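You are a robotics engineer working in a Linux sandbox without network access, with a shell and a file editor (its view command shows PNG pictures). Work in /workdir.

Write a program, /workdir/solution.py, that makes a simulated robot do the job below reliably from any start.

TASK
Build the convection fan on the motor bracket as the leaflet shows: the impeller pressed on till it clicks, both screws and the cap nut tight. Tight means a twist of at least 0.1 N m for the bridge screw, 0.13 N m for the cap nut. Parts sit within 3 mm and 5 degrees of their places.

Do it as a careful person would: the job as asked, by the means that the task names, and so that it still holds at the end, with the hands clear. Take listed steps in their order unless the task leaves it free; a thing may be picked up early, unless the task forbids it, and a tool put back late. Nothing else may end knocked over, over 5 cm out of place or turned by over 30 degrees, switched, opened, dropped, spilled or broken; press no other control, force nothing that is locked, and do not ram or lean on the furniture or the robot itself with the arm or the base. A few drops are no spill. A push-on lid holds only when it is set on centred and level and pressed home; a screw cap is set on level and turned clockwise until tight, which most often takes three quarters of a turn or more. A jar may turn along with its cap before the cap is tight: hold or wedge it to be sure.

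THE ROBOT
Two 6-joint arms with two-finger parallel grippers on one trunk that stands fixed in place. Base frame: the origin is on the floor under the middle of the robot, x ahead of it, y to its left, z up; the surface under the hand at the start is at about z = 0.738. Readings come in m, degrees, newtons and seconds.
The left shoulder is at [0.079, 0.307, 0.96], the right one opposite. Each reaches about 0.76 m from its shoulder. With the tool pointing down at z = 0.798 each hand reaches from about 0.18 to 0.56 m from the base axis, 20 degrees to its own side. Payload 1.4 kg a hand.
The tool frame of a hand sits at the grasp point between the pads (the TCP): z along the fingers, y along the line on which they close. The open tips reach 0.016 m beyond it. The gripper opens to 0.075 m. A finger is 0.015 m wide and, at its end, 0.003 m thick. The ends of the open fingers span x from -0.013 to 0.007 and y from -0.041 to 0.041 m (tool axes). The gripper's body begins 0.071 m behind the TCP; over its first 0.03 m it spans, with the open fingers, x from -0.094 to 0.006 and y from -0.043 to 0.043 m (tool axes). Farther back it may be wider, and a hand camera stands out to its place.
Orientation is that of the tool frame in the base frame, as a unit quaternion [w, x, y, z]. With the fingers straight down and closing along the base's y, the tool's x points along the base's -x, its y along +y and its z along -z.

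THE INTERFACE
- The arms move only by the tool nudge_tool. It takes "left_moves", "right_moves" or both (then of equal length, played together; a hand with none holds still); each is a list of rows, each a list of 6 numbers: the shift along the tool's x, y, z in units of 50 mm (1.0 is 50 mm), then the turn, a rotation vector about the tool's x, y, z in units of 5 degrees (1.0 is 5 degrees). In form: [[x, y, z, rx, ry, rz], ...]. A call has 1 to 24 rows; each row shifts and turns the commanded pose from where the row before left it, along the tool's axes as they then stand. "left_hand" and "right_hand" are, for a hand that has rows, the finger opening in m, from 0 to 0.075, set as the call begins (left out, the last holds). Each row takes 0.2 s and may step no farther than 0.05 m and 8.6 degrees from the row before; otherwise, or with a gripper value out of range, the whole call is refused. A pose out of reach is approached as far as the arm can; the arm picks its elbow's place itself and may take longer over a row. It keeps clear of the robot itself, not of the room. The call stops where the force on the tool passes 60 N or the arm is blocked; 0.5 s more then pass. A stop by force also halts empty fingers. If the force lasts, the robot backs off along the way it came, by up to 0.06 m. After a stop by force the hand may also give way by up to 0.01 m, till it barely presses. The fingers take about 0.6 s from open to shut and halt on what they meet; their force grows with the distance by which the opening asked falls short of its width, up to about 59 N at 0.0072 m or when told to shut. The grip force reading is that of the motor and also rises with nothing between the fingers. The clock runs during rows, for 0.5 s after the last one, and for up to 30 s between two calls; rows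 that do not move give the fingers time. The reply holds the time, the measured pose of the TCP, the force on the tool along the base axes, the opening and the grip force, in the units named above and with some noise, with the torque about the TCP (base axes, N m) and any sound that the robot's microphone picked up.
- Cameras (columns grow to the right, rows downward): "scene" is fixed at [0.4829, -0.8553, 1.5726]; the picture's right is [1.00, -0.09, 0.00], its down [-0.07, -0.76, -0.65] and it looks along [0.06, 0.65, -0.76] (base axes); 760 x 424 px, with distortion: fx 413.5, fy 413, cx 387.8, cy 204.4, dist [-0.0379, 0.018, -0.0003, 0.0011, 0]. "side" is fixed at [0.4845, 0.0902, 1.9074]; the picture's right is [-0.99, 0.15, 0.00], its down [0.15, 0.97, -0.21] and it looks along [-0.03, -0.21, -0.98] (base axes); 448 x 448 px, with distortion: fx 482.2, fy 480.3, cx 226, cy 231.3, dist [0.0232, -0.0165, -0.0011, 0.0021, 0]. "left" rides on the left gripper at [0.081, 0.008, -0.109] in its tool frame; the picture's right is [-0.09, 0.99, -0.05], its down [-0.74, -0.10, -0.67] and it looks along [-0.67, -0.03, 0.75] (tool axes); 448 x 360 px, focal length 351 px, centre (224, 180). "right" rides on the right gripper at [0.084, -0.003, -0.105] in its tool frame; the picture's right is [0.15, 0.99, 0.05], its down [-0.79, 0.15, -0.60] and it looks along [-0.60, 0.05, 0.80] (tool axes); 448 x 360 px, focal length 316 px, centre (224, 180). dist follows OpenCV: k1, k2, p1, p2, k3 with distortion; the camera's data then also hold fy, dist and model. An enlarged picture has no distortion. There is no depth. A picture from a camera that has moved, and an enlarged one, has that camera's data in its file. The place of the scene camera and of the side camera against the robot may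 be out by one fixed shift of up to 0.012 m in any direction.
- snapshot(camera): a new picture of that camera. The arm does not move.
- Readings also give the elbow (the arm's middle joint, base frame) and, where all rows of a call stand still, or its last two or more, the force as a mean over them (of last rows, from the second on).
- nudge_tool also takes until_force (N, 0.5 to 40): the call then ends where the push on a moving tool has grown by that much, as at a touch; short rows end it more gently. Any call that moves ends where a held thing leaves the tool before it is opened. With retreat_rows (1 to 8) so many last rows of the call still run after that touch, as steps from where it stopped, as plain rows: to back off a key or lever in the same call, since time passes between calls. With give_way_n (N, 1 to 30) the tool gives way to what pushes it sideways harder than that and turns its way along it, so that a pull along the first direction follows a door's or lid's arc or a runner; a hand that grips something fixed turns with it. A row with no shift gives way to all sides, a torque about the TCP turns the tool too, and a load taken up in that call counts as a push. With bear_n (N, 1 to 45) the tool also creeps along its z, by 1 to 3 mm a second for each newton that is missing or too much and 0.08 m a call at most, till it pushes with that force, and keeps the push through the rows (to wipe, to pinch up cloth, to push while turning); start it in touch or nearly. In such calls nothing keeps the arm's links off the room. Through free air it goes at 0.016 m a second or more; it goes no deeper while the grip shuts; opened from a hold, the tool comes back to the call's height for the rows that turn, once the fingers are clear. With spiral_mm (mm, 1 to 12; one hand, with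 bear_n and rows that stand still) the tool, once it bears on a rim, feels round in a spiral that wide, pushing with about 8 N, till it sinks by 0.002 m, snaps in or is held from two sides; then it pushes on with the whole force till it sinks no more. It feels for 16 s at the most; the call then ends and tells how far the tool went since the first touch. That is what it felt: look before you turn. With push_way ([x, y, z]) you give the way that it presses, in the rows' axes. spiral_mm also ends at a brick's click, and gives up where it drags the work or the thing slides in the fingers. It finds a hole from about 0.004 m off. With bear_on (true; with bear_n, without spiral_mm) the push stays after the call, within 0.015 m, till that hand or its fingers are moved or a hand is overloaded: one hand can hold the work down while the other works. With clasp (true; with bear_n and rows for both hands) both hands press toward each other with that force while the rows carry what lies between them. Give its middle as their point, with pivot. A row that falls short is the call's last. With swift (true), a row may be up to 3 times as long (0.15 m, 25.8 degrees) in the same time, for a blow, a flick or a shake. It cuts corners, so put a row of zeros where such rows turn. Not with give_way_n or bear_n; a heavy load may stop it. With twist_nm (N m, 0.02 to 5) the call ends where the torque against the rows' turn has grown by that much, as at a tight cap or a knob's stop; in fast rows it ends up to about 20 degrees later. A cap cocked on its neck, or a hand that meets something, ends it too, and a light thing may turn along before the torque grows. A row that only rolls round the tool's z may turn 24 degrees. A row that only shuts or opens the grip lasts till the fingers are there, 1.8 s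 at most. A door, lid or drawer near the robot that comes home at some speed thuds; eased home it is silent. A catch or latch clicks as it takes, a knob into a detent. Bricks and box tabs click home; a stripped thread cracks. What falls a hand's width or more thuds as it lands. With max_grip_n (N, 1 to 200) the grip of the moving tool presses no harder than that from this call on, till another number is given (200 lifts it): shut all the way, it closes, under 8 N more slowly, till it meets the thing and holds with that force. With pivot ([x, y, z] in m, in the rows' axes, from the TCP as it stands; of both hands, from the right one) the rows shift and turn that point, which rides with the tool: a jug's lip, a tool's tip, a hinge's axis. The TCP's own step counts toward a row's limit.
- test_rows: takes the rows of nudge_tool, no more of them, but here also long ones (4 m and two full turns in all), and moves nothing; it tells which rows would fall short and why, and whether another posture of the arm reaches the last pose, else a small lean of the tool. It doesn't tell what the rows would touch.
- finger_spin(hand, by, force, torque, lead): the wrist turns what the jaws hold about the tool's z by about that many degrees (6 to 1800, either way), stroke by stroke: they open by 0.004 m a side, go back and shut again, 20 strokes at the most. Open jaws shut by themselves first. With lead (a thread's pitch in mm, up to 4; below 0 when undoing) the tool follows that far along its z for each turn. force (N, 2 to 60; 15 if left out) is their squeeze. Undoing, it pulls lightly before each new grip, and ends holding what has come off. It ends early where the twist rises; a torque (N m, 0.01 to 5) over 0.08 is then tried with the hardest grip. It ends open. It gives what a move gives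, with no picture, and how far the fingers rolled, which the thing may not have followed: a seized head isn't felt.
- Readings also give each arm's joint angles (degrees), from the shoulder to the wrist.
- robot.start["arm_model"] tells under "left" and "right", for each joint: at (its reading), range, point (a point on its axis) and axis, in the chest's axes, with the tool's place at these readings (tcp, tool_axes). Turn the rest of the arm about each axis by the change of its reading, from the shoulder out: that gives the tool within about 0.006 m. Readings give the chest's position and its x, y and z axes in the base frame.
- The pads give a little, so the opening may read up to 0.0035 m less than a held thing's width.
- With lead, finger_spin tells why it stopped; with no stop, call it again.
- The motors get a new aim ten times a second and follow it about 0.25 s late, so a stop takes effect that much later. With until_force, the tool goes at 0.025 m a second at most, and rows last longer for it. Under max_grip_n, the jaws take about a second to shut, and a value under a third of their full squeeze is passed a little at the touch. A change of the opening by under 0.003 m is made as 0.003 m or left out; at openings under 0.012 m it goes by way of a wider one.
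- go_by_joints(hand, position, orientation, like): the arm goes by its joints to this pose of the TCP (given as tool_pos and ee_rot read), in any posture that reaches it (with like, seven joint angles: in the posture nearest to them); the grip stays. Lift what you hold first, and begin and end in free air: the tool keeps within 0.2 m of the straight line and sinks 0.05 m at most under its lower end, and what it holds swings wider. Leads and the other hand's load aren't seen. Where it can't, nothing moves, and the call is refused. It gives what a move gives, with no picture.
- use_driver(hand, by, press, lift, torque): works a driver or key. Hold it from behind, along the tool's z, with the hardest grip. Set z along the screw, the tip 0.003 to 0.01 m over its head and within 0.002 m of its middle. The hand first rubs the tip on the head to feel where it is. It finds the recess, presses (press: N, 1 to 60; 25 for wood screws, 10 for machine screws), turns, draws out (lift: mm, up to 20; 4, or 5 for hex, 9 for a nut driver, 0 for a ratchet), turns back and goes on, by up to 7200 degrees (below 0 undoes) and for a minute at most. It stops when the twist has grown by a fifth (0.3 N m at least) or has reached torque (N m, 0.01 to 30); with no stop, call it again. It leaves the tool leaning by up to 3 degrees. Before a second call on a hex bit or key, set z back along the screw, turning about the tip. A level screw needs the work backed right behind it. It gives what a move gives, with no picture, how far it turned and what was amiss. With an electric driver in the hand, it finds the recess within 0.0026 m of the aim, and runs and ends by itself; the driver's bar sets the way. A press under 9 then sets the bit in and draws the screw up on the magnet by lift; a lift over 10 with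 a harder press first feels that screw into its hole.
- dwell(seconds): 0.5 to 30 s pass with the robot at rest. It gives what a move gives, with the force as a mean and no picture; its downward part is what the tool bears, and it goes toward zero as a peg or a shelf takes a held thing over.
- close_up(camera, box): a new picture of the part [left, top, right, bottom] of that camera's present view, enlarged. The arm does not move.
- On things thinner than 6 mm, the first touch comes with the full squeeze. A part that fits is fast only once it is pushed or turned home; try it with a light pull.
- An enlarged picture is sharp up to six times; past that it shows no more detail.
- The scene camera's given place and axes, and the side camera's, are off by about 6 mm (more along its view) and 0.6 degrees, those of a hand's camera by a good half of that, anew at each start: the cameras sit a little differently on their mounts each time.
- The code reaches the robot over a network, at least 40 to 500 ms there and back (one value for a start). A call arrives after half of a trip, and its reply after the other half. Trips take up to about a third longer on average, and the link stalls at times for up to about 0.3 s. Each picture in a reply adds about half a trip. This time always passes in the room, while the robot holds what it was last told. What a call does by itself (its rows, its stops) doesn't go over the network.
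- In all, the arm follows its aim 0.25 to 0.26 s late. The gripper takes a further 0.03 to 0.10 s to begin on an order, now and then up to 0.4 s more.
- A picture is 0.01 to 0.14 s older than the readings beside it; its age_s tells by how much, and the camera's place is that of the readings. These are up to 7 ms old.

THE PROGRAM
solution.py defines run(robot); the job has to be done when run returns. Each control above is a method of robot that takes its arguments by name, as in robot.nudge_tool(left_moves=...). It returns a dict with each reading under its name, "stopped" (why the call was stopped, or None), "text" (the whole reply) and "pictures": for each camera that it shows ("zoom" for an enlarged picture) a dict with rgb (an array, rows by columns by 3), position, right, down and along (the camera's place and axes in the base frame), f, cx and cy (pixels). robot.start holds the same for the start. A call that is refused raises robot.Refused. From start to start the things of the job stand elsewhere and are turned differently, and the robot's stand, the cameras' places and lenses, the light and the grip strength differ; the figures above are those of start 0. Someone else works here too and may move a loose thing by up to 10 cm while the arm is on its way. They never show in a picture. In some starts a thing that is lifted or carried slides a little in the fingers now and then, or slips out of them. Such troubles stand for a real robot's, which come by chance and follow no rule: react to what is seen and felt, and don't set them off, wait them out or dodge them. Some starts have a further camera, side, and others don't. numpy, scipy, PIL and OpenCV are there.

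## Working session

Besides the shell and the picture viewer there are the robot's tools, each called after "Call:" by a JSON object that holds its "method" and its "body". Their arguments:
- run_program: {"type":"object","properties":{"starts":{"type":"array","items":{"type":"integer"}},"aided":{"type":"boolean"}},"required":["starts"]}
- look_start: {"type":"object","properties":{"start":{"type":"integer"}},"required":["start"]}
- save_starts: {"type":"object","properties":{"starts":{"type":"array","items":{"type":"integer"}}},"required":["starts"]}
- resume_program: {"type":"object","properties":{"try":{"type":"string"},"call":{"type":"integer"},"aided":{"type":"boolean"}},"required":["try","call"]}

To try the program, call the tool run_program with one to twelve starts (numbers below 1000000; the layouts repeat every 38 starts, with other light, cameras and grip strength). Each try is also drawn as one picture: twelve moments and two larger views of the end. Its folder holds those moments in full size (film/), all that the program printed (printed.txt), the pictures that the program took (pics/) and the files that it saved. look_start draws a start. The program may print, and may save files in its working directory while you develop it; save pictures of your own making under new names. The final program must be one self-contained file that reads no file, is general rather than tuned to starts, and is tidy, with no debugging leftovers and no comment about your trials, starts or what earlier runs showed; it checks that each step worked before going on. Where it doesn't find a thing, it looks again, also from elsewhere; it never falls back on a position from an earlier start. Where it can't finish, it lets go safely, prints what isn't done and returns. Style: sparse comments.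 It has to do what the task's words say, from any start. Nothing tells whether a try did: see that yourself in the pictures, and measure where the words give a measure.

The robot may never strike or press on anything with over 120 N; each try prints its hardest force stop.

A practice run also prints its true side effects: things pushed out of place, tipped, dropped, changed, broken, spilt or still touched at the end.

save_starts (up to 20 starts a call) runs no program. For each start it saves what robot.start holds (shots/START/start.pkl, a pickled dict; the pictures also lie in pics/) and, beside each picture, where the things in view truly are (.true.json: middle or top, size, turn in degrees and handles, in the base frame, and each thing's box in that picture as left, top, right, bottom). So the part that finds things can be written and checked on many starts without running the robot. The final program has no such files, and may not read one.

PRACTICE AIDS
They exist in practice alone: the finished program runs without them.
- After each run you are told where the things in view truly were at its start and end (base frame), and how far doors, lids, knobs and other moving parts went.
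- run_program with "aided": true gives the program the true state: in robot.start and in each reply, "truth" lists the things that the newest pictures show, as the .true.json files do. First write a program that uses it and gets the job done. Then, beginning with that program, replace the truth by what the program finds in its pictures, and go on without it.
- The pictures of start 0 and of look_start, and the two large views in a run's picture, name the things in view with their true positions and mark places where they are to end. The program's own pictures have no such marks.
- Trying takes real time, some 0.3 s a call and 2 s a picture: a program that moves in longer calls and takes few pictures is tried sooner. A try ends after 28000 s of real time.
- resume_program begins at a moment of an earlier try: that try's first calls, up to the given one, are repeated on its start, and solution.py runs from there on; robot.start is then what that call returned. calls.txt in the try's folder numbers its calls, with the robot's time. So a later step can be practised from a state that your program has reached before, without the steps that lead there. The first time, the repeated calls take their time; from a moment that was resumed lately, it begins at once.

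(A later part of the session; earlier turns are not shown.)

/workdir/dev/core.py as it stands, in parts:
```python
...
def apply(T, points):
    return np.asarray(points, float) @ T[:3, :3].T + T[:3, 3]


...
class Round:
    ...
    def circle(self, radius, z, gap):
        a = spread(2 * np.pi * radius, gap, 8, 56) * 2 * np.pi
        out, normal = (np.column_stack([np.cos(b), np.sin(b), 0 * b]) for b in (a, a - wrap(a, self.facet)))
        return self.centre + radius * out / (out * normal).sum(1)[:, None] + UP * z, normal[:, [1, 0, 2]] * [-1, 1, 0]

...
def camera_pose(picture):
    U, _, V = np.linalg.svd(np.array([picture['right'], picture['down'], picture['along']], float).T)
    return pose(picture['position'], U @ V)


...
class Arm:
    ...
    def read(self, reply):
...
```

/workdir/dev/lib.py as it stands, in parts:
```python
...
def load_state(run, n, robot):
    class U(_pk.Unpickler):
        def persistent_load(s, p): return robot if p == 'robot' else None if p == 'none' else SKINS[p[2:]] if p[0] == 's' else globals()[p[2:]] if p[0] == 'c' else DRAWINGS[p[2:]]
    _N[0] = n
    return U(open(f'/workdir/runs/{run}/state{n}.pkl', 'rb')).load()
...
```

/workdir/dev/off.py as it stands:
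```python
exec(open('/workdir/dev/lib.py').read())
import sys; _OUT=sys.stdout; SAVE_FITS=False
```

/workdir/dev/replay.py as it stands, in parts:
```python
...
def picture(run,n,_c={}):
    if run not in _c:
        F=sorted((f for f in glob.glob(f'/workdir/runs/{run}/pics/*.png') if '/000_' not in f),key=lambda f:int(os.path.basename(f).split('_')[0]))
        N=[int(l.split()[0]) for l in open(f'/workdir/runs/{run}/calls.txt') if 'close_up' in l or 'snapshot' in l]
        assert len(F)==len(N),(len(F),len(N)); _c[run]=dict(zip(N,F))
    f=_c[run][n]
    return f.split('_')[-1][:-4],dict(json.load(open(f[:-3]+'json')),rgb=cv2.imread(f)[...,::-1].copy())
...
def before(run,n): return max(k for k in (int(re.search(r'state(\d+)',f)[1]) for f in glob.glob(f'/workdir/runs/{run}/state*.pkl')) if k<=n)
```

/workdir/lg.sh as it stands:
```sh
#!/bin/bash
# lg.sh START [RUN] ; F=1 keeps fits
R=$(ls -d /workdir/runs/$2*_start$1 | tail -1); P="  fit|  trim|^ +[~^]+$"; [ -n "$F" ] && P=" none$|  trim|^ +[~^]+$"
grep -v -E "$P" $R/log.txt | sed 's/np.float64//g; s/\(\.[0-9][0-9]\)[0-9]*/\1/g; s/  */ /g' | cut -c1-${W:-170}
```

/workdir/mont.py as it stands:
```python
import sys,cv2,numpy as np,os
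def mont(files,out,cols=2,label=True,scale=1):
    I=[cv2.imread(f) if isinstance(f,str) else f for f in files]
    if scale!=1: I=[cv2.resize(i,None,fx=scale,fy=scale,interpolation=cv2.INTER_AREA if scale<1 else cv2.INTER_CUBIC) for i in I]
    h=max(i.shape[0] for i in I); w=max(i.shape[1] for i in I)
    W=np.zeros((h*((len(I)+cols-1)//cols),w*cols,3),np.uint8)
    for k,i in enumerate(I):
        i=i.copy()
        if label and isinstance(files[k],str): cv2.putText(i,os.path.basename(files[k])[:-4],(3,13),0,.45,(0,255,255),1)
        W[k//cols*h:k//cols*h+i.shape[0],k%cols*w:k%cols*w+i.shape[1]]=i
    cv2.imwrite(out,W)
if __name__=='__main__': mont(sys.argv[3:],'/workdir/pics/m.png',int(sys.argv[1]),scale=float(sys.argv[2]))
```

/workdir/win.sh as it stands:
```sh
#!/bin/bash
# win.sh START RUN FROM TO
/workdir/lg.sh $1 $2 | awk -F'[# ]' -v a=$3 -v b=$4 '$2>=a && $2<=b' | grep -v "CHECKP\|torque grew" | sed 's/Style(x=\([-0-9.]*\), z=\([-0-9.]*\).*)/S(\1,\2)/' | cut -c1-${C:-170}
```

```bash
cd /workdir && cat src/k_find.py
```

```text
# ---------------------------------------------------------------- finding things

# Where the hands survey from: the bearing toward the middle, the distance, and the tilt, roll and lean of the tool.
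LOOKOUTS = [(-35, 0.27, 8, 0, 0), (5, 0.27, 8, 0, 0), (45, 0.27, 8, 0, 0), (45, 0.42, 24, 100, 0), (5, 0.45, 27, 100, 0),
            (5, 0.45, 24, 100, 30), (45, 0.45, 24, 100, 30), (5, 0.45, 27, -100, 0), (-30, 0.42, 24, -100, 0)]
LARGE = ('bracket', 'stator', 'impeller', 'disc')
# Spots on the flat tops of parts, where a small one may come to lie.
LEDGES = {'bracket': list(itertools.product(range(-64, 65, 32), (-36, 0, 36), [7])),
          'stator': list(itertools.product((-20, 20), (-18, 18), [20])), 'bridge': [(x, 0, 9) for x in (-24, 0, 24)],
          'impeller': [rot(UP * turn)[0] * radius + 2 * UP for radius, step in ((25, 6), (52, 3)) for turn in TURNS[1::step]]}


def attitudes(kind, fallen):
    """How a part may lie, the usual way first."""
    usual = {'screw': LYING['screw'], 'washer': pose(UP * 0.012)}.get(kind, np.eye(4))
    other = {**LYING, 'washer': np.eye(4), 'screw': pose(UP * 16.4 * MM, rot([np.pi, 0, 0]))}
    capsized = [pose(UP * 15.3 * MM, rot([0, 164 * DEG, 0]))] * (kind == 'nut')
    return [usual, other[kind], *capsized] if fallen and kind in other else [usual]


def probes(kind, eye):
    """Some points of a part that show their tone to an eye in the part's frame, and those tones."""
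    shapes, points, tones = DRAWINGS[kind], [], []
    for shape in shapes:
        if shape.solid and shape.tone:
            skin = shape.skin(2 * MM)
            inner = skin - np.clip(0.25 * (skin - skin.mean(0)), -3 * MM, 3 * MM)
            keep = ~covered(shapes, eye, skin, -0.03 * MM)
            for hole in shapes:
                if isinstance(hole, Round) and not hole.solid and hole.radius > 8 * MM and kind != 'rotor':
                    keep &= norm(skin - hole.centre - UP * hole.high, axis=1) > hole.radius
            points += list(inner[keep])
            tones += [shape.tone] * keep.sum()
    chosen = np.random.default_rng(0).permutation(len(points))[:48]
    return np.array(points)[chosen], np.array(tones)[chosen]


def carve(sights, level):
    """The cells of the space over the bench through which no picture shows the bare bench."""
    clear = np.zeros((56, 400, 200), np.uint8)
    for view, C in sights:
        bare = cv2.erode(cv2.medianBlur(view.tones()['bench'].astype(np.uint8), 3), None)
        lens = np.array([[view.f, 0, view.centre[0]], [0, view.f, view.centre[1]], [0, 0, 1]]) @ inv(C)[:3]
        for k, layer in enumerate(clear):
            plane = np.array([[CELL, 0, CORNER[0]], [0, CELL, CORNER[1]], [0, 0, level + k * CELL], [0, 0, 1]])
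            layer |= cv2.warpPerspective(bare, lens @ plane, layer.shape[::-1], flags=cv2.WARP_INVERSE_MAP)
    return clear == 0


def opened(mask, *size):
    return cv2.morphologyEx(mask.astype(np.uint8), cv2.MORPH_OPEN, np.ones(size, np.uint8))


def filled(shape, outlines):
    mask = np.zeros(shape, np.uint8)
    for points in outlines:
        cv2.fillConvexPoly(mask, cv2.convexHull(points.round().clip(-3000, 3000).astype(np.int32)), 1)
    return mask


def in_reach(points):
    return (points[:, 0] > 0.17) & (np.hypot(points[:, 0] - 0.08, abs(points[:, 1]) - 0.2) < 0.75)


class Finder(Fitter):
    """Surveys the bench and finds parts by their colours and edges."""

    def __init__(self, robot):
        super().__init__(robot)
        self.fresh, self.doubts, self.last_seen = {}, Counter(), {}

    def tone_share(self, view, tones, points, names):
        """The share of points, along the last but one axis, that show their tone."""
        u = view.pixels(apply(inv(view.frame.pose()), points))
        x, y = np.moveaxis(u.round().clip(0, view.size - 1).astype(int), -1, 0)
        names = np.broadcast_to(names, x.shape[-1])
        return sum(tones[name][y[..., names == name], x[..., names == name]].sum(-1) for name in set(names)) / len(names)

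    def candidates(self, view, tones, kind, attitude):
        """Poses at which a part could lie, by the colours alone, each with a score."""
        C, (points, names) = view.frame.pose(), probes(kind, attitude[2, :3])
        points = apply(attitude, points)
        middle = points.mean(0)
        size = norm(points - middle, axis=1).max()
        step = max(2, int(0.3 * min(size, 2.2 * points.std(0)[:2].min()) * view.f / (C[2, 3] - self.level())))
        pixels = np.mgrid[4:view.size[0] - 4:step, 4:view.size[1] - 4:step].reshape(2, -1).T
        rays = np.column_stack([(pixels - view.centre) / view.f, np.ones(len(pixels))]) @ C[:3, :3].T
        spots = C[:3, 3] + rays * (self.level() + middle[2] - C[2, 3]) / np.minimum(rays[:, 2:], -0.05)
        spots = spots[in_reach(spots) & (self.shore is None or self.inland(spots + [CELL, 0, 0]) > 0)]
        circle = np.column_stack([np.cos(TURNS), np.sin(TURNS), 0 * TURNS])
        spots = spots[self.tone_share(view, tones, spots[:, None] + circle[::2] * 0.4 * size, names[:12]) > 0.2]
        if len(spots):
            spots = spots[~self.hider(view)(apply(inv(C), spots))]
        period = SYMMETRY.get(kind, 0) if abs(attitude[2, 2]) > 0.9 else 2 * np.pi
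        turns = np.arange(0, period if period > 3 else 1e-3, 30 * DEG if size < 0.02 else 15 * DEG)
        scores = np.zeros((len(turns), len(spots)))
        for row, turn in zip(scores, turns):
            offsets = (points - middle) @ rot(UP * turn).T
            row += self.tone_share(view, tones, spots[:, None] + offsets, names)
            row -= 0.6 * self.tone_share(view, tones, spots[:, None] + offsets * 2.4, names)
        bare = self.tone_share(view, tones, spots[:, None] + circle * (1.4 * size + 6 * MM), 'bench')
        score = scores.max(0) + np.minimum(bare - 0.4, 0.3 * (bare - 0.4))
        found = []
        while len(found) < 4 and score.max(initial=0) > 0.42:
            k = score.argmax()
            found.append((score[k], yawed(turns[scores[:, k].argmax()], spots[k]) @ pose(-middle) @ attitude))
            score[norm(spots - spots[k], axis=1) < 1.5 * size] = 0
        return found

    def overlap(self, thing):
        """The share of a thing that would lie within others."""
        points, inside = apply(thing.pose(), 0.75 * thing.skin + 0.25 * thing.middle), 0
        for other in self.things:
            if other is not thing:
                inside += Hull(other.skin / MM).distance(apply(inv(other.pose()), points)) < 0
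        return np.mean(inside)

    def likeness(self, view, kind, T, off, least):
        """The fit of a part some millimetres off T, its merit, and whether its edges and its colours are there."""
        thing, merit, there = self.add(kind, T, np.zeros(6)), 0, False
        thing.fix(view.frame, T)
        fit = self.compare(view, thing, thing.doubt(deviations(off + 50 * thing.size, 3, 1, 5), pivot=thing.middle), np.pi)
        if fit:
            thing.fix(self.top, view.frame.pose() @ fit.T)
            points, names = probes(kind, inv(fit.T)[:3, 3])
            colour = self.tone_share(view, view.tones(), apply(thing.pose(), points), names)
            say('confirm', view.cam, kind, thing.place() / MM, f'{fit.score:.2f} {fit.share:.2f} {fit.count} {colour:.2f} {self.overlap(thing):.2f}'); DBG(view, thing, fit)
            if fit.good(least) and (colour > 0.55 or kind in LARGE) and self.overlap(thing) < 0.2:
                merit, there = fit.score * min(fit.share, 0.7) - 0.002 * fit.strain, fit.share > min(0.7, 1.5 - fit.score)
        self.forget(thing)
        return fit, merit, there

    def confirm(self, camera, kind, T, ledge=None):
        """Takes an enlarged picture of a candidate, and adds the part in the attitude that matches best.

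        Where a ledge is named, T is no more than a spot on that part."""
        thing = self.add(kind, T, np.zeros(6))
        centre, crowded = thing.place(thing.middle), self.overlap(thing) > 0.4
        self.forget(thing)
        floor, off, fallen = (T[2, 3], 7, True) if ledge else (self.level(), 2, kind in self.last_seen)
        view = None if crowded and not ledge else self.zoom(camera, centre, 1.3 * thing.size + (2.5 * off + 5) * MM)
        found = [(None, 0, False, None)]
        for attitude in attitudes(kind, fallen)[bool(ledge) and kind == 'washer':] if view else []:
            ray, middle = centre - view.frame.place(), apply(attitude, thing.middle)
            guess = pose(centre + ray * (floor + middle[2] - centre[2]) / ray[2] - middle) @ attitude
            found.append((*self.likeness(view, kind, guess, off, 0.41 if ledge and kind == 'screw' else 0.55), attitude))
        fit, _, there, attitude = max(found, key=lambda entry: entry[1])
        if there:
            T = view.frame.pose() @ fit.T @ inv(attitude)
            thing = self.add(kind, yawed(yaw_of(T), [*T[:2, 3], floor]) @ attitude,
                             deviations(100, 4 if fallen and not ledge else 0.1, 0.1, 20), ledge)
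            self.take(view, thing, fit)
            self.unchart(thing)
            self.fresh[thing] = camera if camera in self.fixed else None
            say('FOUND', kind, thing.place(thing.middle) / MM, round(thing.pose()[2, 2], 1), ledge and ledge.kind, tr(kind))
            if kind == 'washer' and attitude[2, 3] and not self.known('rest'):
                self.fresh[self.add('rest', pose([*thing.place()[:2], self.level()]), deviations(4, 0.1, 0.1, 5))] = None
        return there

    def unchart(self, thing):
        """A part that was missed at first may stand in the map as clutter."""
        points = thing.points()
        near = cKDTree(points[:, :2]).query(self.clutter[:, :2])[0] < 0.012
        if self.shore is not None and thing.kind not in self.last_seen:
            self.clutter = self.clutter[~near]

    def known(self, kind):
        return [thing for thing in self.things if thing.kind == kind]

    def missing(self):
        return PARTS - Counter(thing.kind for thing in self.things)

    def spot(self, camera, view):
        """Looks for all missing parts in a picture."""
        outlines = [view.pixels(apply(inv(view.frame.pose()) @ thing.pose(), shape.skin(5 * MM)))
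                    for thing in self.things for shape in thing.shapes if shape.solid and thing.kind != 'rest']
        known = cv2.dilate(filled(view.rgb.shape[:2], [u for u in outlines if view.inside(u, -20).any()]), None) > 0
        tones = {tone: mask | known if tone == 'bench' else mask & ~known for tone, mask in view.tones().items()}
        for kind in [kind for kind in self.missing() if all(self.blur(view, twin) < 0.012 for twin in self.known(kind))]:
            found = [entry for attitude in attitudes(kind, kind == 'rotor' and kind in self.last_seen)
                     for entry in self.candidates(view, tones, kind, attitude)]
            for score, T in sorted(found, key=lambda entry: -entry[0])[:self.missing()[kind] + 2]:
                if self.missing()[kind]:
                    say('cand', kind, T[:3, 3] / MM, round(score, 2))
                    self.confirm(camera, kind, T)

    def shows(self, view, thing):
        points = apply(inv(view.frame.pose()) @ thing.pose(), thing.skin[::1 + len(thing.skin) // 60])
        return np.mean(view.inside(view.pixels(points), 8) & ~self.hider(view, thing)(points))

    def blur(self, view, thing):
        return np.trace(self.belief.relation(view.frame, thing)[1][:3, :3]) ** 0.5

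    def scan(self, camera, view):
        """Gets its bearings from the large known things, checks fresh finds from this side, and looks for more."""
        large = [thing for thing in self.things if thing.size > 0.025 and thing.kind != 'rest' and self.shows(view, thing) > 0.4]
        for thing in sorted(large, key=lambda thing: -thing.size):
            self.measure(view, thing, least=0.55)
        for thing in [thing for thing in self.things if self.fresh.get(thing, camera) != camera]:
            if self.shows(view, thing) < 0.7 or self.blur(view, thing) > 0.015:
                continue
            close = self.zoom(camera, thing.place(thing.middle), 1.3 * thing.size + 0.01)
            if self.measure(close, thing, thing.doubt(deviations(1, 0, 0, 3), pivot=thing.middle), 0.5, np.pi):
                del self.fresh[thing]
            elif self.shows(view, thing) > 0.9:
                say('unconfirmed', thing.kind, camera)
                self.doubts[thing] += 1
                if self.doubts[thing] > 2:
                    self.forget(thing)
        for first, second in itertools.combinations(self.things, 2):
            if first.kind == second.kind and norm(first.place(first.middle) - second.place(second.middle)) < 8 * MM:
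                self.forget(second)
        self.spot(camera, view)
        view.maps.clear()

    def visit(self, arm, inward, radius, tilt, roll, lean):
        heading = inward * arm.mirror * DEG
        axes = hand_axes(heading, tilt * DEG, lean * arm.mirror * DEG) @ rot(UP * roll * arm.mirror * DEG)
        self.travel(arm, pose(arm.base + rot(UP * heading) @ [radius, 0, 0.085 if roll else 0.06], axes), 0.075)

    def fixed_views(self, points, radius):
        for arm in self.arms:
            self.park(arm)
        for camera, point in itertools.product(self.fixed, points):
            view = self.zoom(camera, np.array([*point[:2], self.level()]), radius)
            if view:
                yield camera, view

    def close_views(self, points):
        for point in points:
            arm = self.peer(np.array([*point[:2], self.level()]))
            if arm:
                yield arm.side, self.shoot(arm.side)

    def wide_views(self):
        for arm in self.arms:
            yield from self.fixed_views([(0.5, -0.1), (0.5, 0.2), (0.5, -0.4)], 0.2)
            for stop in LOOKOUTS:
                with suppress(Blocked):
                    self.visit(arm, *stop)
                    view = self.shoot(arm.side)
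                    self.measure_fingers(arm, view)
                    yield arm.side, view

    def search_ledges(self, kind):
        """Looks for a small part on top of the flat ones, from two sides."""
        for ledge in [thing for thing in self.things if thing.kind in LEDGES and kind not in (*LARGE, 'rotor')] * 2:
            arm = self.peer(ledge.place(np.mean(LEDGES[ledge.kind], 0) * MM))
            view = arm and self.shoot(arm.side)
            if self.measure(view, ledge, ledge.doubt(deviations(3, 0, 0, 3), pivot=ledge.middle)):
                spots = ledge.place(np.array(LEDGES[ledge.kind]) * MM)
                hidden = self.hider(view)(apply(inv(view.frame.pose()), spots + UP * 5 * MM))
                if any(self.confirm(arm.side, kind, pose(spot), ledge) for spot in spots[~hidden]):
                    thing = self.things[-1]
                    if any(self.look(eye, thing) for eye in self.vantages(None, thing.place())):
                        return True
                    self.forget(thing)
        return False

    def search(self, kind, thorough=True):
        """Looks for one more part of a kind: where it was last, on other parts and, if thorough, all over the bench."""
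        count, near = len(self.known(kind)), [self.last_seen[kind]] if kind in self.last_seen else []
        grid = [(x, y) for y in np.arange(-0.54, 0.5, 0.14) for x in (0.28, 0.45, 0.62) if self.inland(np.array([x + 0.05, y]))]

        def tour(*views):
            for camera, view in itertools.chain(*views):
                self.scan(camera, view)
                if len(self.known(kind)) > count:
                    return True
            return False
        say('SEARCH', kind, near, thorough, tr(kind))
        return (tour(self.close_views(near * 2), self.fixed_views(near, 0.16)) or self.search_ledges(kind)
                or thorough and tour(self.wide_views() if near else [], self.close_views(grid)))

    def regain(self):
        """Finds where the fan stands, after something may have pushed it. Tells whether it was seen."""
        bracket, near = self.mounted['bracket'], next((arm for arm in self.arms if not arm.parked), None)
        riders = [thing for thing in self.things if thing.parent is bracket]
        for shift, turn in ((4, 0), (20, 35 * DEG), (45, np.pi)):
            for camera in itertools.chain((arm.side for arm in self.vantages(near, bracket.place())), self.fixed):
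                view = self.zoom(camera, bracket.place(UP * 0.04), 0.074 + 2 * shift * MM)
                if self.measure(view, bracket, bracket.doubt(deviations(shift, 0, 0, 3)), 0.43, turn, riders=riders):
                    self.measure_others(view, bracket.place(), 0.13, None)
                    return True
        return False

    def register(self, view, C):
        """The pose, near C, from which an earlier picture shows the things where they are now known to be."""
        kept = self.belief.x.copy(), self.belief.P.copy()
        self.belief.P *= 0.01
        view.frame = Frame(self.belief, None, C, deviations(3, 3, 0.4, 0.4))
        for thing in sorted(self.things, key=lambda thing: -thing.size):
            if self.shows(view, thing) > 0.5:
                self.measure(view, thing, least=0.55)
        C = view.frame.pose()
        self.belief.x, self.belief.P = kept
        view.maps.clear()
        return C

    def chart(self, solid):
        """Maps the bench's outline, and all that stands on it besides the parts."""
        _, labels, stats, _ = cv2.connectedComponentsWithStats(opened(~solid[0], 5, 5))
        top = filled(labels.shape, [np.argwhere(labels == 1 + stats[1:, cv2.CC_STAT_AREA].argmax())[:, ::-1]])
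        self.shore = cv2.distanceTransform(top, cv2.DIST_L2, 5) * CELL
        known = cv2.dilate(filled(top.shape, [cells(thing.points()) for thing in self.things]), None)
        foot = solid[0] & (self.shore > 2 * CELL) & (known == 0)
        leaflets = opened(foot, 5, 5) & cv2.dilate(opened(foot, 41, 13), np.ones((9, 25), np.uint8))
        heights = opened(foot & (leaflets == 0), 3, 3) * np.maximum(solid.cumprod(0, np.uint8).sum(0, int), 61 * (
            (solid[32:54].mean(0) > 0.9) & solid[:15].all(0)))  # a driver's handle stands out over its shaft
        heights = np.where(leaflets, np.minimum(1.9 * leaflets.cumsum(1), 66), heights)  # leaflets lean back
        x, y = np.meshgrid(*(CORNER[k] + CELL * np.arange(top.shape[1 - k]) for k in (0, 1)))
        beyond = cv2.distanceTransform(1 - top, cv2.DIST_L2, 5) * CELL
        heights[(abs(beyond - 0.06) < CELL / 2) & (y < -0.4) & (x > 0.4)] = 50  # the next table
        body = np.arange(67)[:, None, None] < heights
        k, j, i = np.nonzero(body & ~binary_erosion(body, border_value=1))
        points = np.column_stack([x[j, i], y[j, i], self.level() + (k + 0.5) * CELL])
        self.clutter = points[in_reach(points)]

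    def survey(self):
        sights, arms = [], {arm.side: arm for arm in self.arms}
        for arm in self.arms:
            arm.relax()
        for camera, view in self.wide_views():
            self.scan(camera, view)
            sights.append((view, arms.get(camera), arms[camera].q if camera in arms else None))
        for frame in [self.top] + self.known('bracket'):  # from here on, the map is held to these two
            now = self.belief.x[frame.own]
            self.belief.learn(lambda: self.belief.x[frame.own] - now, frame.own, np.diag(deviations(0.2, 0.2, 1, 0.2) ** -2))
        self.chart(carve([(view, self.register(view, arm.pose(q) @ arm.camera.local() if arm else view.frame.pose()))
                          for view, arm, q in sights], self.level()))
```

```bash
cd /workdir && ./win.sh 39 040 0 140 | cut -c1-200 | head -70; ./lg.sh 39 040 | grep -n -i -E "washer|rest" | cut -c1-200 | head -30
```

```text
#5 cand bracket [ 706.78 -378.13 738. ] 0.61
#6 confirm scene bracket [ 706.18 -367.88 741.07] 0.21 1.00 363 0.79 0.00
#6 cand stator [ 639.87 -334.76 738. ] 0.44
#7 confirm scene stator [ 630. -367.99 734.18] 0.25 1.00 538 0.23 0.00
#7 cand disc [ 502.06 -318.51 738. ] 0.97
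#8 confirm scene disc [ 509.65 -312.63 742.2 ] 0.53 1.00 509 0.98 0.00
#8 cand disc [ 617.18 -395.74 738. ] 0.73
#9 confirm scene disc [ 620.6 -392.75 741.45] 0.13 1.00 530 0.81 0.00
#9 cand disc [ 620.24 -282.41 738. ] 0.65
#10 confirm scene disc [ 615.94 -282.54 737.21] 0.20 1.00 499 0.81 0.00
#10 cand bridge [ 510.15 -320.65 738. ] 0.87
#11 confirm scene bridge [ 506.54 -324.34 735.87] 0.16 1.00 254 0.56 0.00
#11 cand bridge [ 631.34 -392.44 738. ] 0.8
#12 confirm scene bridge [ 628.34 -390.71 737.81] 0.17 1.00 251 0.62 0.00
#12 cand bridge [ 616.15 -303.06 738. ] 0.7
#13 confirm scene bridge [ 614.72 -304.51 735.58] 0.26 1.00 254 0.79 0.00
#13 cand rotor [ 593.72 -414.66 738. ] 0.77
#14 confirm scene rotor [ 600.5 -409.73 740.81] 0.22 1.00 255 0.96 0.00
#14 cand rotor [ 597.99 -332.18 738. ] 0.6
#15 confirm scene rotor [ 603.56 -332.63 739.9 ] 0.20 1.00 262 0.96 0.00
#15 cand rotor [ 479.1 -340.34 738. ] 0.54
#16 confirm scene rotor [ 483.41 -342.58 737.38] 0.23 1.00 261 0.42 0.00
#16 cand nut [ 217.63 -195.64 738. ] 0.52
#17 confirm scene nut [ 217.88 -193.33 741.61] 0.29 1.00 100 0.83 0.00
#17 cand nut [236.87 -79.67 738. ] 0.47
#18 confirm scene nut [235.66 -81.33 735.72] 0.28 1.00 100 0.83 0.00
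#18 cand long spacer [ 547.91 -240.19 738. ] 0.98
#19 confirm scene long spacer [ 546.57 -238.99 736.69] 0.96 1.00 110 1.00 0.00
#19 FOUND long spacer [ 552.34 -221.94 743.13] 1.0 None [([510, 34, 743], -102.0, 0), ([563, -216, 743], -2.0, 0)]
#19 cand long spacer [ 540.39 -249.91 738. ] 0.9
#20 confirm scene long spacer [ 540.54 -241.82 739.89] 0.27 1.00 109 0.38 0.00
#20 cand short spacer [238.97 -83.9 735.12] 0.8
#21 confirm scene short spacer [237.95 -82.75 737.27] 0.32 1.00 100 0.69 0.00
#21 cand short spacer [ 222.53 -166.01 735.12] 0.58
#22 confirm scene short spacer [ 223.61 -165.07 737. ] 0.26 1.00 105 1.00 0.00
#22 cand short spacer [ 231.54 -112.03 735.12] 0.57
#23 confirm scene short spacer [ 233.1 -110.91 737.22] 0.27 1.00 102 0.60 0.00
#23 cand short spacer [ 220.08 -195.47 735.12] 0.57
#24 confirm scene short spacer [ 219.88 -193.73 737.4 ] 0.23 1.00 109 0.90 0.00
#24 cand bush [ 610.82 -390.86 735.12] 0.77
#25 confirm scene bush [ 614.27 -390.02 740.19] 0.20 1.00 112 0.96 0.00
#25 cand bush [ 613.31 -329.76 735.12] 0.69
#26 confirm scene bush [ 611.51 -328.75 733.75] 0.17 1.00 103 0.62 0.00
#26 cand bush [ 509.05 -277.24 735.12] 0.68
#27 confirm scene bush [ 506.78 -279.39 730.4 ] 0.29 1.00 102 1.00 0.00
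#27 cand collar [ 237.29 -211.69 735.12] 0.51
#28 confirm scene collar [ 238.23 -212.1 734.57] 0.49 0.31 31 0.92 0.00
#28 cand screw [272.63 178.06 737.57] 0.78
#29 confirm scene screw [286.95 176.83 735.45] 0.29 1.00 82 0.65 0.00
#29 cand screw [ 498.22 -277.41 737.57] 0.78
#30 confirm scene screw [ 514.23 -270.95 735.98] 0.37 1.00 87 1.00 0.00
#30 cand screw [ 538.63 -307.55 737.57] 0.77
#31 confirm scene screw [ 530.33 -298.32 736.25] 0.31 1.00 122 0.62 0.00
#31 cand screw [269.72 158.49 737.57] 0.75
#32 confirm scene screw [284.45 153.98 737.98] 0.35 1.00 85 0.48 0.00
#33 cand disc [ 640.07 -152.45 735.12] 0.47
#34 confirm scene disc [ 646.35 -154.46 736.43] 0.22 0.99 429 0.94 0.00
#34 cand bridge [ 631.53 -178.71 735.12] 0.53
#35 confirm scene bridge [ 632.24 -179.28 733.56] 0.21 1.00 234 0.94 0.00
#35 cand rotor [759.2 444.32 735.12] 0.64
#36 confirm scene rotor [765.12 442.96 736. ] 0.22 0.83 217 0.50 0.00
#36 cand rotor [775.54 352.14 735.12] 0.53
#37 confirm scene rotor [781.67 344.23 732.76] 0.27 0.38 103 0.54 0.00
#37 cand rotor [795.48 126.63 735.12] 0.48
#38 confirm scene rotor [793.82 122.49 730.62] 0.27 0.62 175 1.00 0.00
#38 cand nut [266.91 116.54 735.12] 0.6
#39 confirm scene nut [264.61 118.04 737.64] 0.35 0.86 83 0.94 0.00
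#39 cand nut [238.36 -55.64 735.12] 0.45
#40 confirm scene nut [236.7 -55.76 733.81] 0.26 1.00 101 0.96 0.00
#40 cand short spacer [243.08 -56.52 735.12] 0.61
211:#123 cand washer [ 260.14 -323.88 745.53] 0.47
212:#124 confirm left washer [ 267.24 -323.74 747.17] 0.97 0.50 56 0.50 0.00
216:#127 cand washer [707.36 -31.37 745.56] 0.55
217:#128 confirm left washer [707.76 -33.44 745.01] 0.46 1.00 111 0.08 0.00
218:#128 cand washer [765.92 185.96 745.56] 0.5
219:#129 confirm left washer [768.23 183.9 748.58] 0.31 1.00 107 0.75 0.00
220:#152 cand washer [788.61 284. 744.4 ] 0.5
221:#153 confirm right washer [791.14 279.47 739.27] 0.33 1.00 88 0.46 0.00
222:#155 cand washer [798.54 242.26 744.65] 0.71
223:#156 confirm right washer [801.03 239.22 746.66] 0.32 1.00 85 1.00 0.00
224:#156 cand washer [812.85 242.3 744.65] 0.5
225:#157 confirm right washer [811.26 243.19 742.23] 0.34 1.00 84 0.96 0.00
226:#159 cand washer [703.19 -36.9 744.6 ] 0.52
227:#160 confirm right washer [702.77 -37.82 744.81] 0.40 1.00 107 0.96 0.00
228:#160 cand washer [755.5 168.33 744.6 ] 0.44
229:#161 confirm right washer [756.99 165.63 744.72] 0.30 1.00 107 0.85 0.00
231:#173 SEARCH washer [] True [([272, -324, 751], -87.0, 0)]
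232:#177 confirm right washer [ 463.25 -418.38 733.96] 1.00 0.12 10 0.00 1.00
233:#178 confirm right washer [ 456.71 -440.84 734.11] 0.04 0.90 90 0.00 1.00
234:#180 confirm right washer [ 463.28 -418.35 734.09] 1.00 0.12 10 0.00 1.00
235:#181 confirm right washer [ 517.33 -432.38 735.05] 0.14 0.90 98 0.00 1.00
236:#182 confirm right washer [ 491.66 -466.66 734.81] 0.16 0.91 98 0.00 1.00
237:#183 confirm right washer [ 449.16 -472.82 734.47] 0.15 0.90 95 0.00 1.00
238:#184 confirm right washer [ 414.7 -446.99 733.87] 0.15 0.89 93 0.00 1.00
239:#185 confirm right washer [ 409.61 -402.62 735.36] 0.15 0.98 105 0.00 1.00
240:#186 confirm right washer [ 436.01 -369.21 734.15] 0.12 0.94 101 0.00 1.00
241:#187 confirm right washer [ 474.87 -370.29 734.09] 0.08 0.96 101 0.00 1.00
242:#188 confirm right washer [ 511.56 -390.03 734.51] 0.12 0.85 92 0.00 1.00
243:#191 confirm right washer [ 358.79 -162.41 739.66] 0.09 1.00 109 0.00 0.97
244:#192 confirm right washer [ 413.93 -205.81 739.27] 0.09 0.88 91 0.00 1.00
```

```bash
cd /workdir && ./lg.sh 39 040 | grep -E "(cand|confirm \w+) washer \[ ?2[5-9]" | cut -c1-200 | head -30; ./win.sh 39 040 95 172 | grep -E "FOUND|PICK" | cut -c1-100;  ls runs/040_start39/ | grep -E "f01(2[0-9]|3[0-9]|4)" | tr '\n' ' '; ls runs/040_start39/pics | head -5; cat dev/replay.py | head -70
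```

```text
#123 cand washer [ 260.14 -323.88 745.53] 0.47
#124 confirm left washer [ 267.24 -323.74 747.17] 0.97 0.50 56 0.50 0.00
#211 confirm right washer [ 284.57 -143.99 740.87] 0.40 1.00 95 0.00 0.38
#254 confirm right washer [ 283.5 -142.62 740.82] 0.43 0.95 107 0.00 0.38
#1176 confirm right washer [277.27 -11.81 738.97] 0.13 0.81 88 0.00 0.56
#1293 confirm left washer [278.17 -15.58 740.04] 0.16 0.89 98 0.00 0.59
#1408 confirm left washer [278.46 -14.62 739.72] 0.18 1.00 110 0.00 0.59
#1523 confirm left washer [278.65 -14.92 740.49] 0.16 1.00 110 0.00 0.56
#1638 confirm left washer [276.58 -13.4 739.09] 0.20 0.89 97 0.00 0.53
#1753 confirm left washer [278.54 -15.79 739.41] 0.16 0.89 97 0.00 0.65
#97 FOUND nut [653.4 214.02 738.86] 1.0 None [([666, 220, 744], 19.0, 0)]
#98 FOUND bush [554.29 197.11 738.09] 1.0 None [([566, 203, 740], -174.0, 0)]
#102 FOUND screw [402.14 175.87 737.33] 0.2 None [([414, 182, 739], 39.0, 76), ([359, 164, 739], 125
#103 FOUND screw [346.67 158.1 737.33] 0.2 None [([414, 182, 739], 39.0, 76), ([359, 164, 739], 125.
#108 FOUND collar [ 307.11 -364.62 739.22] 1.0 None [([316, -359, 741], -96.0, 0)]
#125 FOUND short spacer [ 258.87 -265.64 739.54] 1.0 None [([263, -266, 741], -142.0, 0), ([306, -42
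f0120.jpg f0121.jpg f0122.jpg f0123.jpg f0124.jpg f0125.jpg f0127.jpg f0128.jpg f0129.jpg f0131.jpg f0133.jpg f0135.jpg f0138.jpg f0140.jpg f0142.jpg f0143.jpg f0144.jpg f0145.jpg f0146.jpg f0147.jpg f0148.jpg 000_left.json
000_left.png
000_right.json
000_right.png
000_scene.json
exec(open('/workdir/dev/off.py').read())
import json,glob,os,re
os.makedirs('/tmp/rp',exist_ok=True); os.chdir('/tmp/rp'); KEEP=False
class End(Exception): pass
def picture(run,n,_c={}):
    if run not in _c:
        F=sorted((f for f in glob.glob(f'/workdir/runs/{run}/pics/*.png') if '/000_' not in f),key=lambda f:int(os.path.basename(f).split('_')[0]))
        N=[int(l.split()[0]) for l in open(f'/workdir/runs/{run}/calls.txt') if 'close_up' in l or 'snapshot' in l]
        assert len(F)==len(N),(len(F),len(N)); _c[run]=dict(zip(N,F))
    f=_c[run][n]
    return f.split('_')[-1][:-4],dict(json.load(open(f[:-3]+'json')),rgb=cv2.imread(f)[...,::-1].copy())
class Replay:
    Refused=RuntimeError
    def __init__(s,run,last=1e9):
        s.run=run; s.last=last; s.C={c[0]:c for c in _pk.load(open(f'/workdir/runs/{run}/log.pkl','rb'))[0]}
    def __getattr__(s,name):
        if name.startswith('__'): raise AttributeError
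        def call(**kw):
            _N[0]+=1; n,nm,k,r=s.C[_N[0]]
            pic=name in('snapshot','close_up')
            if n>s.last or pic!=(nm in('snapshot','close_up')): raise End(n)
            if 'truth' in r: TRUTH['now']=r['truth']
            if pic: p=picture(s.run,n)[1]; r=dict(r,pictures={'zoom':p,kw['camera']:p})
            return r
        return call
def before(run,n): return max(k for k in (int(re.search(r'state(\d+)',f)[1]) for f in glob.glob(f'/workdir/runs/{run}/state*.pkl')) if k<=n)
```

```bash
cd /workdir && cat > /tmp/t20.py <<'E'
exec(open('/workdir/dev/replay.py').read())
run='040_start39'
W=np.array([0.272,-0.324,0.751])
out=[]
for l in open(f'/workdir/runs/{run}/calls.txt'):
    if 'snapshot' in l and int(l.split()[0])<1400:
        n=int(l.split()[0]); cam,p=picture(run,n)
        C=camera_pose(p); x=apply(inv(C),W); u=x[:2]/x[2]*p['f']+[p['cx'],p['cy']]
        if x[2]>0 and 0<u[0]<p['rgb'].shape[1] and 0<u[1]<p['rgb'].shape[0]:
            print(n,cam,u.round(),x[2].round(2))
            im=p['rgb'][...,::-1].copy(); cv2.circle(im,tuple(u.astype(int).tolist()),30,(255,0,0),1); cv2.imwrite(f'/tmp/rp/w{n}.png',im); out.append(f'/tmp/rp/w{n}.png')
print(' '.join(out))
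E
python3 /tmp/t20.py; python3 mont.py 3 1 runs/040_start39/f0124.jpg $(ls /tmp/rp/w*.png | head -5)
```

```text
120 left [ 37. 224.] 0.56
253 right [ 51. 261.] 0.3
275 right [162.   3.] 0.23
1209 left [163. 338.] 0.49
1228 right [162.   6.] 0.23
1297 left [369. 351.] 0.44
1303 left [312. 264.] 0.6
1323 left [364. 330.] 0.46
1343 right [162.   8.] 0.23
/tmp/rp/w120.png /tmp/rp/w253.png /tmp/rp/w275.png /tmp/rp/w1209.png /tmp/rp/w1228.png /tmp/rp/w1297.png /tmp/rp/w1303.png /tmp/rp/w1323.png /tmp/rp/w1343.png
```

View /workdir/pics/m.png

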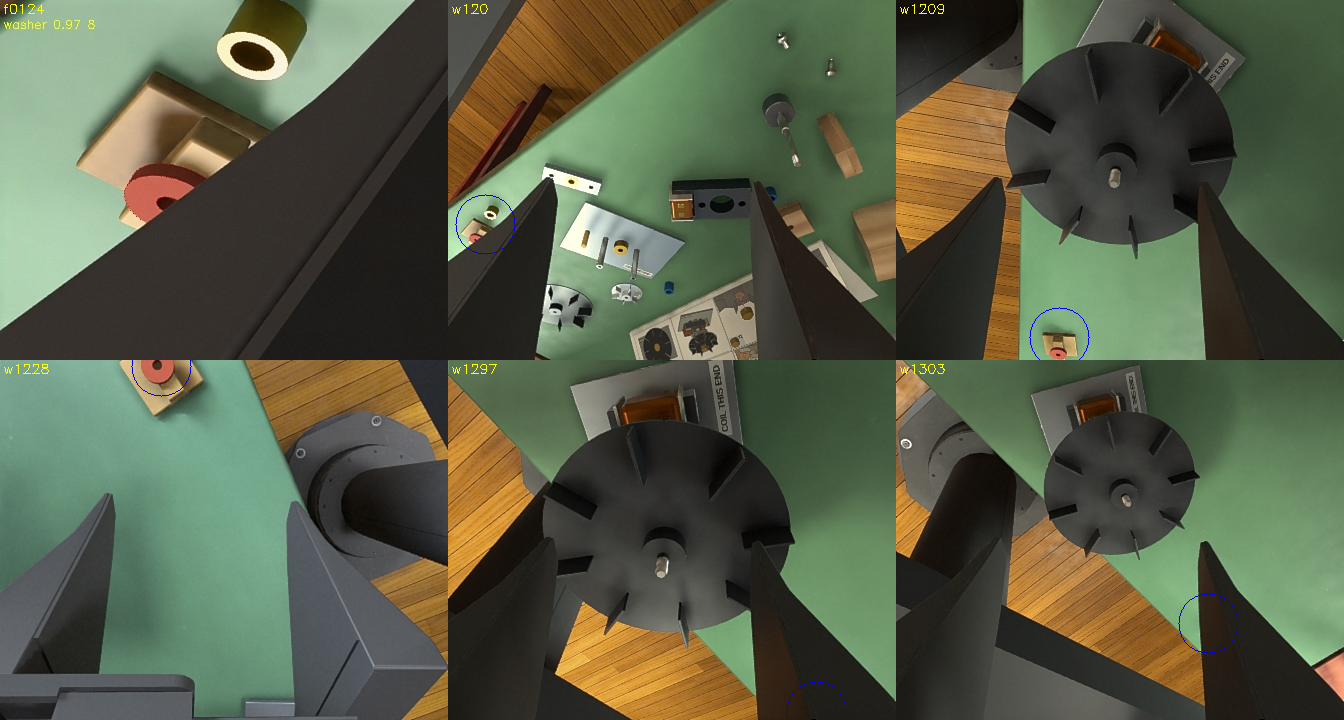

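```bash
cd /workdir && cat > /tmp/t20.py <<'E'
exec(open('/workdir/dev/replay.py').read())
run='040_start39'
for l in open(f'/workdir/runs/{run}/calls.txt'):
    if 'snapshot' in l and (int(l.split()[0])<300 or 1150<int(l.split()[0])<1270):
        n=int(l.split()[0]); cam,p=picture(run,n)
        C=camera_pose(p); hit=C[:3,3]+C[:3,2]*(0.738-C[2,3])/C[2,2]
        print(n,cam,C[:3,3].round(2),hit[:2].round(2))
B=load_state(run,before(run,1200),None)
print([a.base for a in B.arms])
c=B.clutter; m=norm(c[:,:2]-[.272,-.324],axis=1)<0.1; print(m.sum(), c[m].min(0),c[m].max(0))
E
python3 /tmp/t20.py; cat src/h_space.py
```

```text
110 left [0.19 0.41 1.11] [0.47 0.57]
112 left [0.23 0.3  1.11] [0.55 0.25]
120 left [0.19 0.19 1.11] [ 0.42 -0.07]
127 left [ 0.26 -0.03  1.15] [0.59 0.05]
131 left [0.45 0.18 1.14] [0.68 0.46]
133 left [0.45 0.24 1.18] [0.61 0.27]
135 left [ 0.32 -0.01  1.18] [ 0.47 -0.1 ]
138 left [0.49 0.35 1.16] [0.62 0.06]
140 left [0.36 0.57 1.16] [0.6  0.41]
150 right [ 0.2  -0.4   1.11] [ 0.56 -0.59]
152 right [ 0.24 -0.29  1.11] [ 0.63 -0.2 ]
155 right [ 0.19 -0.18  1.12] [0.43 0.14]
159 right [0.28 0.03 1.15] [ 0.65 -0.11]
163 right [ 0.47 -0.18  1.14] [ 0.69 -0.54]
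165 right [ 0.48 -0.24  1.17] [ 0.61 -0.32]
167 right [0.34 0.01 1.18] [0.5  0.05]
170 right [ 0.49 -0.34  1.15] [ 0.55 -0.02]
172 right [ 0.37 -0.56  1.15] [ 0.57 -0.34]
176 right [ 0.46 -0.41  0.99] [ 0.46 -0.48]
190 right [ 0.44 -0.19  1.  ] [ 0.47 -0.24]
204 right [ 0.43 -0.04  1.02] [0.41 0.03]
210 right [ 0.28 -0.16  1.  ] [ 0.35 -0.08]
215 right [ 0.36 -0.39  0.97] [ 0.54 -0.42]
229 right [ 0.48 -0.29  0.98] [ 0.39 -0.12]
247 right [0.35 0.04 0.98] [ 0.54 -0.07]
253 right [ 0.2  -0.07  0.97] [ 0.38 -0.19]
259 right [ 0.28 -0.54  1.  ] [ 0.24 -0.6 ]
263 right [ 0.47 -0.54  0.99] [ 0.46 -0.47]
266 right [ 0.56 -0.39  0.94] [ 0.61 -0.62]
268 right [ 0.28 -0.4   0.99] [ 0.27 -0.46]
270 right [ 0.39 -0.3   0.97] [ 0.51 -0.45]
273 right [ 0.56 -0.38  1.06] [ 0.6  -0.32]
275 right [ 0.28 -0.23  0.99] [ 0.3 -0.2]
278 right [ 0.44 -0.15  0.97] [ 0.48 -0.33]
281 right [ 0.57 -0.26  0.99] [ 0.59 -0.2 ]
283 right [ 0.23 -0.07  0.99] [ 0.35 -0.1 ]
285 right [ 0.4  -0.02  0.97] [ 0.5  -0.18]
287 right [ 0.53 -0.03  0.96] [ 0.67 -0.19]
291 right [0.19 0.08 0.97] [ 0.35 -0.  ]
295 left [0.45 0.13 0.97] [ 0.46 -0.03]
297 left [0.58 0.17 0.96] [ 0.61 -0.02]
1159 right [ 0.41 -0.1   1.06] [0.23 0.11]
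1173 right [ 0.27 -0.09  1.05] [0.41 0.11]
1179 right [0.36 0.02 1.04] [0.29 0.05]
1182 right [0.2  0.05 1.1 ] [ 0.51 -0.06]
1185 right [ 0.31 -0.03  1.17] [0.26 0.06]
1199 right [ 0.42 -0.13  1.04] [0.26 0.07]
1205 right [ 0.26 -0.07  1.01] [0.34 0.11]
1209 left [0.37 0.13 1.03] [ 0.35 -0.08]
1212 right [ 0.28 -0.54  0.99] [ 0.25 -0.59]
1216 right [ 0.47 -0.54  1.  ] [ 0.46 -0.48]
1219 right [ 0.56 -0.39  0.94] [ 0.61 -0.62]
1221 right [ 0.28 -0.4   1.  ] [ 0.27 -0.46]
1223 right [ 0.39 -0.3   0.97] [ 0.5  -0.45]
1226 right [ 0.56 -0.38  1.06] [ 0.6  -0.32]
1228 right [ 0.28 -0.23  0.99] [ 0.3 -0.2]
1230 right [ 0.44 -0.15  0.97] [ 0.48 -0.33]
1233 right [ 0.57 -0.26  0.99] [ 0.59 -0.2 ]
1235 right [ 0.26 -0.09  1.  ] [ 0.27 -0.05]
1238 right [ 0.4  -0.02  0.97] [ 0.5  -0.18]
1240 right [ 0.53 -0.03  0.96] [ 0.67 -0.19]
1244 right [ 0.17 -0.01  0.98] [0.35 0.06]
1246 right [0.3  0.08 1.03] [ 0.55 -0.05]
1249 right [ 0.59 -0.13  0.95] [0.57 0.06]
1252 right [0.15 0.16 0.97] [0.36 0.15]
1257 left [0.46 0.15 1.  ] [0.44 0.12]
1259 left [0.56 0.17 1.08] [0.61 0.11]
1261 left [0.27 0.28 1.  ] [0.3  0.28]
1263 left [0.46 0.3  1.  ] [0.45 0.27]
1265 left [0.58 0.42 0.97] [0.63 0.26]
1267 left [0.4  0.43 1.  ] [0.46 0.41]
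1269 left [0.56 0.42 1.08] [0.63 0.4 ]
[array([0.06, 0.3 , 0.96]), array([ 0.06, -0.3 ,  0.96])]
2307 [ 0.25 -0.36  0.73] [ 0.29 -0.28  0.97]
# ---------------------------------------------------------------- free space

FAR = 0.025


class Blocked(Trouble):
    """No way has room enough."""


def body_distance(points, base):
    shelf = np.maximum(points[:, 0] - 0.18, points[:, 2] - 0.86)
    return np.minimum(shelf, norm(points[:, :2] - base[:2], axis=1) - 0.09)


def awkwardness(q, leeway=0.0):
    room = slack(q) / DEG + leeway
    return np.inf if room < 3 else 0.15 * max(0, 9 - room) + 0.15 * q[5] ** 2 + 0.8 * q[4] ** 2


def tightness(room, wanted=6 * MM):
    return np.inf if room < 1.2 * MM else 6 * max(0, 1 - room / wanted) ** 2


class Space:
    """What an arm has to keep clear of."""

    def __init__(self, bench, arm, without=(), extra=()):
        self.arm, self.level = arm, bench.level()
        things = [thing for thing in bench.things if thing not in without and thing is not arm.held]
        arms = [arm.partner.surface(arm.partner.q)] if arm.partner.busy else []
        self.points = np.vstack([bench.clutter, *extra, *arms] + [thing.points() for thing in things])
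        self.tree = cKDTree(self.points)

    def near(self, T, floor=-np.inf):
        """The points near the hand and above a floor, in the tool's frame."""
        p = apply(inv(T), self.points)
        return p[(abs(p - (0, 0, -0.09)) < (0.145, 0.09, 0.135)).all(1) & (self.points[:, 2] > floor)]

    def hand_room(self, T, width, floor=-np.inf):
        corners = apply(T, self.arm.corners)
        return np.concatenate([*self.arm.distance(self.near(T, floor), width), corners[:, 2] - self.level - 3 * MM,
                               body_distance(corners, self.arm.base), [FAR]]).min()

    def link_room(self, q):
        centres, radii = self.arm.balls(q)
        return (np.minimum(self.tree.query(centres, distance_upper_bound=0.1)[0], centres[:, 2] - self.level) - radii)[:-3].min()

    def room(self, q, width):
        T = self.arm.pose(q)
        tips = apply(T, [(0, width / 2, 0.016), (0, -width / 2, 0.016)])
        room = min(self.hand_room(T, width), self.link_room(q), tips[:, 2].min() - self.level)
        if self.arm.held:
            load = apply(T @ self.arm.held.local(), self.arm.held.skin[::1 + len(self.arm.held.skin) // 250])
            load[:, 2] -= self.arm.held.weight * MM
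            room = min(room, self.tree.query(load, distance_upper_bound=FAR)[0].min(),
                       load[:, 2].min() - self.level, body_distance(load, self.arm.base).min())
        return room

    def cost(self, T, floor, wanted):
        """How awkward and how cramped it is to have the shut hand at T."""
        q = self.arm.joints(T)
        cost = awkwardness(q)
        return cost + tightness(min(self.hand_room(T, 0, floor), self.link_room(q)), wanted) if cost < np.inf else cost

    def sight(self, T, point):
        """Whether the hand's camera sees a point with the tool at T."""
        camera = T @ self.arm.mount
        seen = apply(inv(camera), point)
        ray = np.linspace(point, camera[:3, 3], 60)[int(0.9 / norm(seen)):]
        return (abs(seen[:2]) + 3 * MM < seen[2] * self.arm.field).all() and (
            self.tree.query(ray, distance_upper_bound=3 * MM)[0] > 1).all()

    def raised(self, q, height):
        """Stops on the way straight up to a height."""
        rise = height - forward(q, self.arm.base)[2, 3]
        return [lifted(q, part) for part in np.linspace(0, rise, 1 + max(0, int(np.ceil(rise / 0.055))))[1:]]

    def detours(self, start, goal):
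        yield []
        low = min(forward(q, self.arm.base)[2, 3] for q in (start, goal))
        for rise in (0.03, 0.06, 0.09, 0.12, 0.15, 0.19, 0.24):
            yield self.raised(start, low + rise) + self.raised(goal, low + rise)[::-1]
        for height, rise in itertools.product((0.2, 0.28), (0.05, 0.12, 0.2)):
            hub = inverse(pose([0.3, 0, self.level + height], hand_axes(0, 15 * DEG)), self.arm.base * UP)
            hubs = [np.concatenate([q[:1], hub[1:5], q[5:] / 2]) for q in (start, goal)]
            yield self.raised(start, low + rise) + hubs + self.raised(goal, low + rise)[::-1]

    def steps(self, stops):
        route = []
        for a, b in zip(stops, stops[1:]):
            x = untwist(inv(forward(a, self.arm.base)) @ forward(b, self.arm.base))
            n = int(np.ceil(max(norm(x[:3]) / 0.028, norm(x[3:]) / (7 * DEG), abs(b - a).max() / (8 * DEG)) - 1e-6))
            route += [a + (b - a) * (k + 1) / n for k in range(n)]
        before = ([stops[0]] * 2 + route)[-2]
        return route[:-1] + [before + (stops[-1] - before) * share for share in (0.6, 0.9, 1)]

    def soundings(self, route, width):
        """Places along a route with the room at each; the less room, the closer together."""
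        room = 0
        for a, b in zip([self.arm.q] + route, route):
            x = untwist(inv(forward(a, self.arm.base)) @ forward(b, self.arm.base))
            length, share = norm(x[:3]) + 0.06 * norm(x[3:]) + 1e-9, 0
            while share < 1:
                share = min(1, share + (max(room, 0) + 5 * MM) / length)
                q = a + share * (b - a)
                room = self.room(q, width)
                yield self.arm.pose(q)[:3, 3], room

    def route(self, goal, width):
        """Joint readings that lead to the goal by the lowest way that has room."""
        ends = [(self.arm.pose(q)[:3, 3], self.room(q, width)) for q in (self.arm.q, goal)]
        least = min(4 * MM, min(room for _, room in ends) - 2 * MM)
        best, best_lack = None, np.inf
        for detour in self.detours(self.arm.q, goal):
            route, lack = self.steps([self.arm.q, *detour, goal]), 0
            for place, room in self.soundings(route, width):
                wanted = min(0.02, *(end_room - 2 * MM + 0.2 * norm(place - end) for end, end_room in ends))
                lack = max(lack, wanted - room) if room > least else np.inf
                if lack >= best_lack - MM:
                    break
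            else:
                best, best_lack = route, lack
            if best_lack < MM:
                break
        if best is None:
            raise Blocked(f'the {self.arm.side} arm finds no free way')
        return best
```

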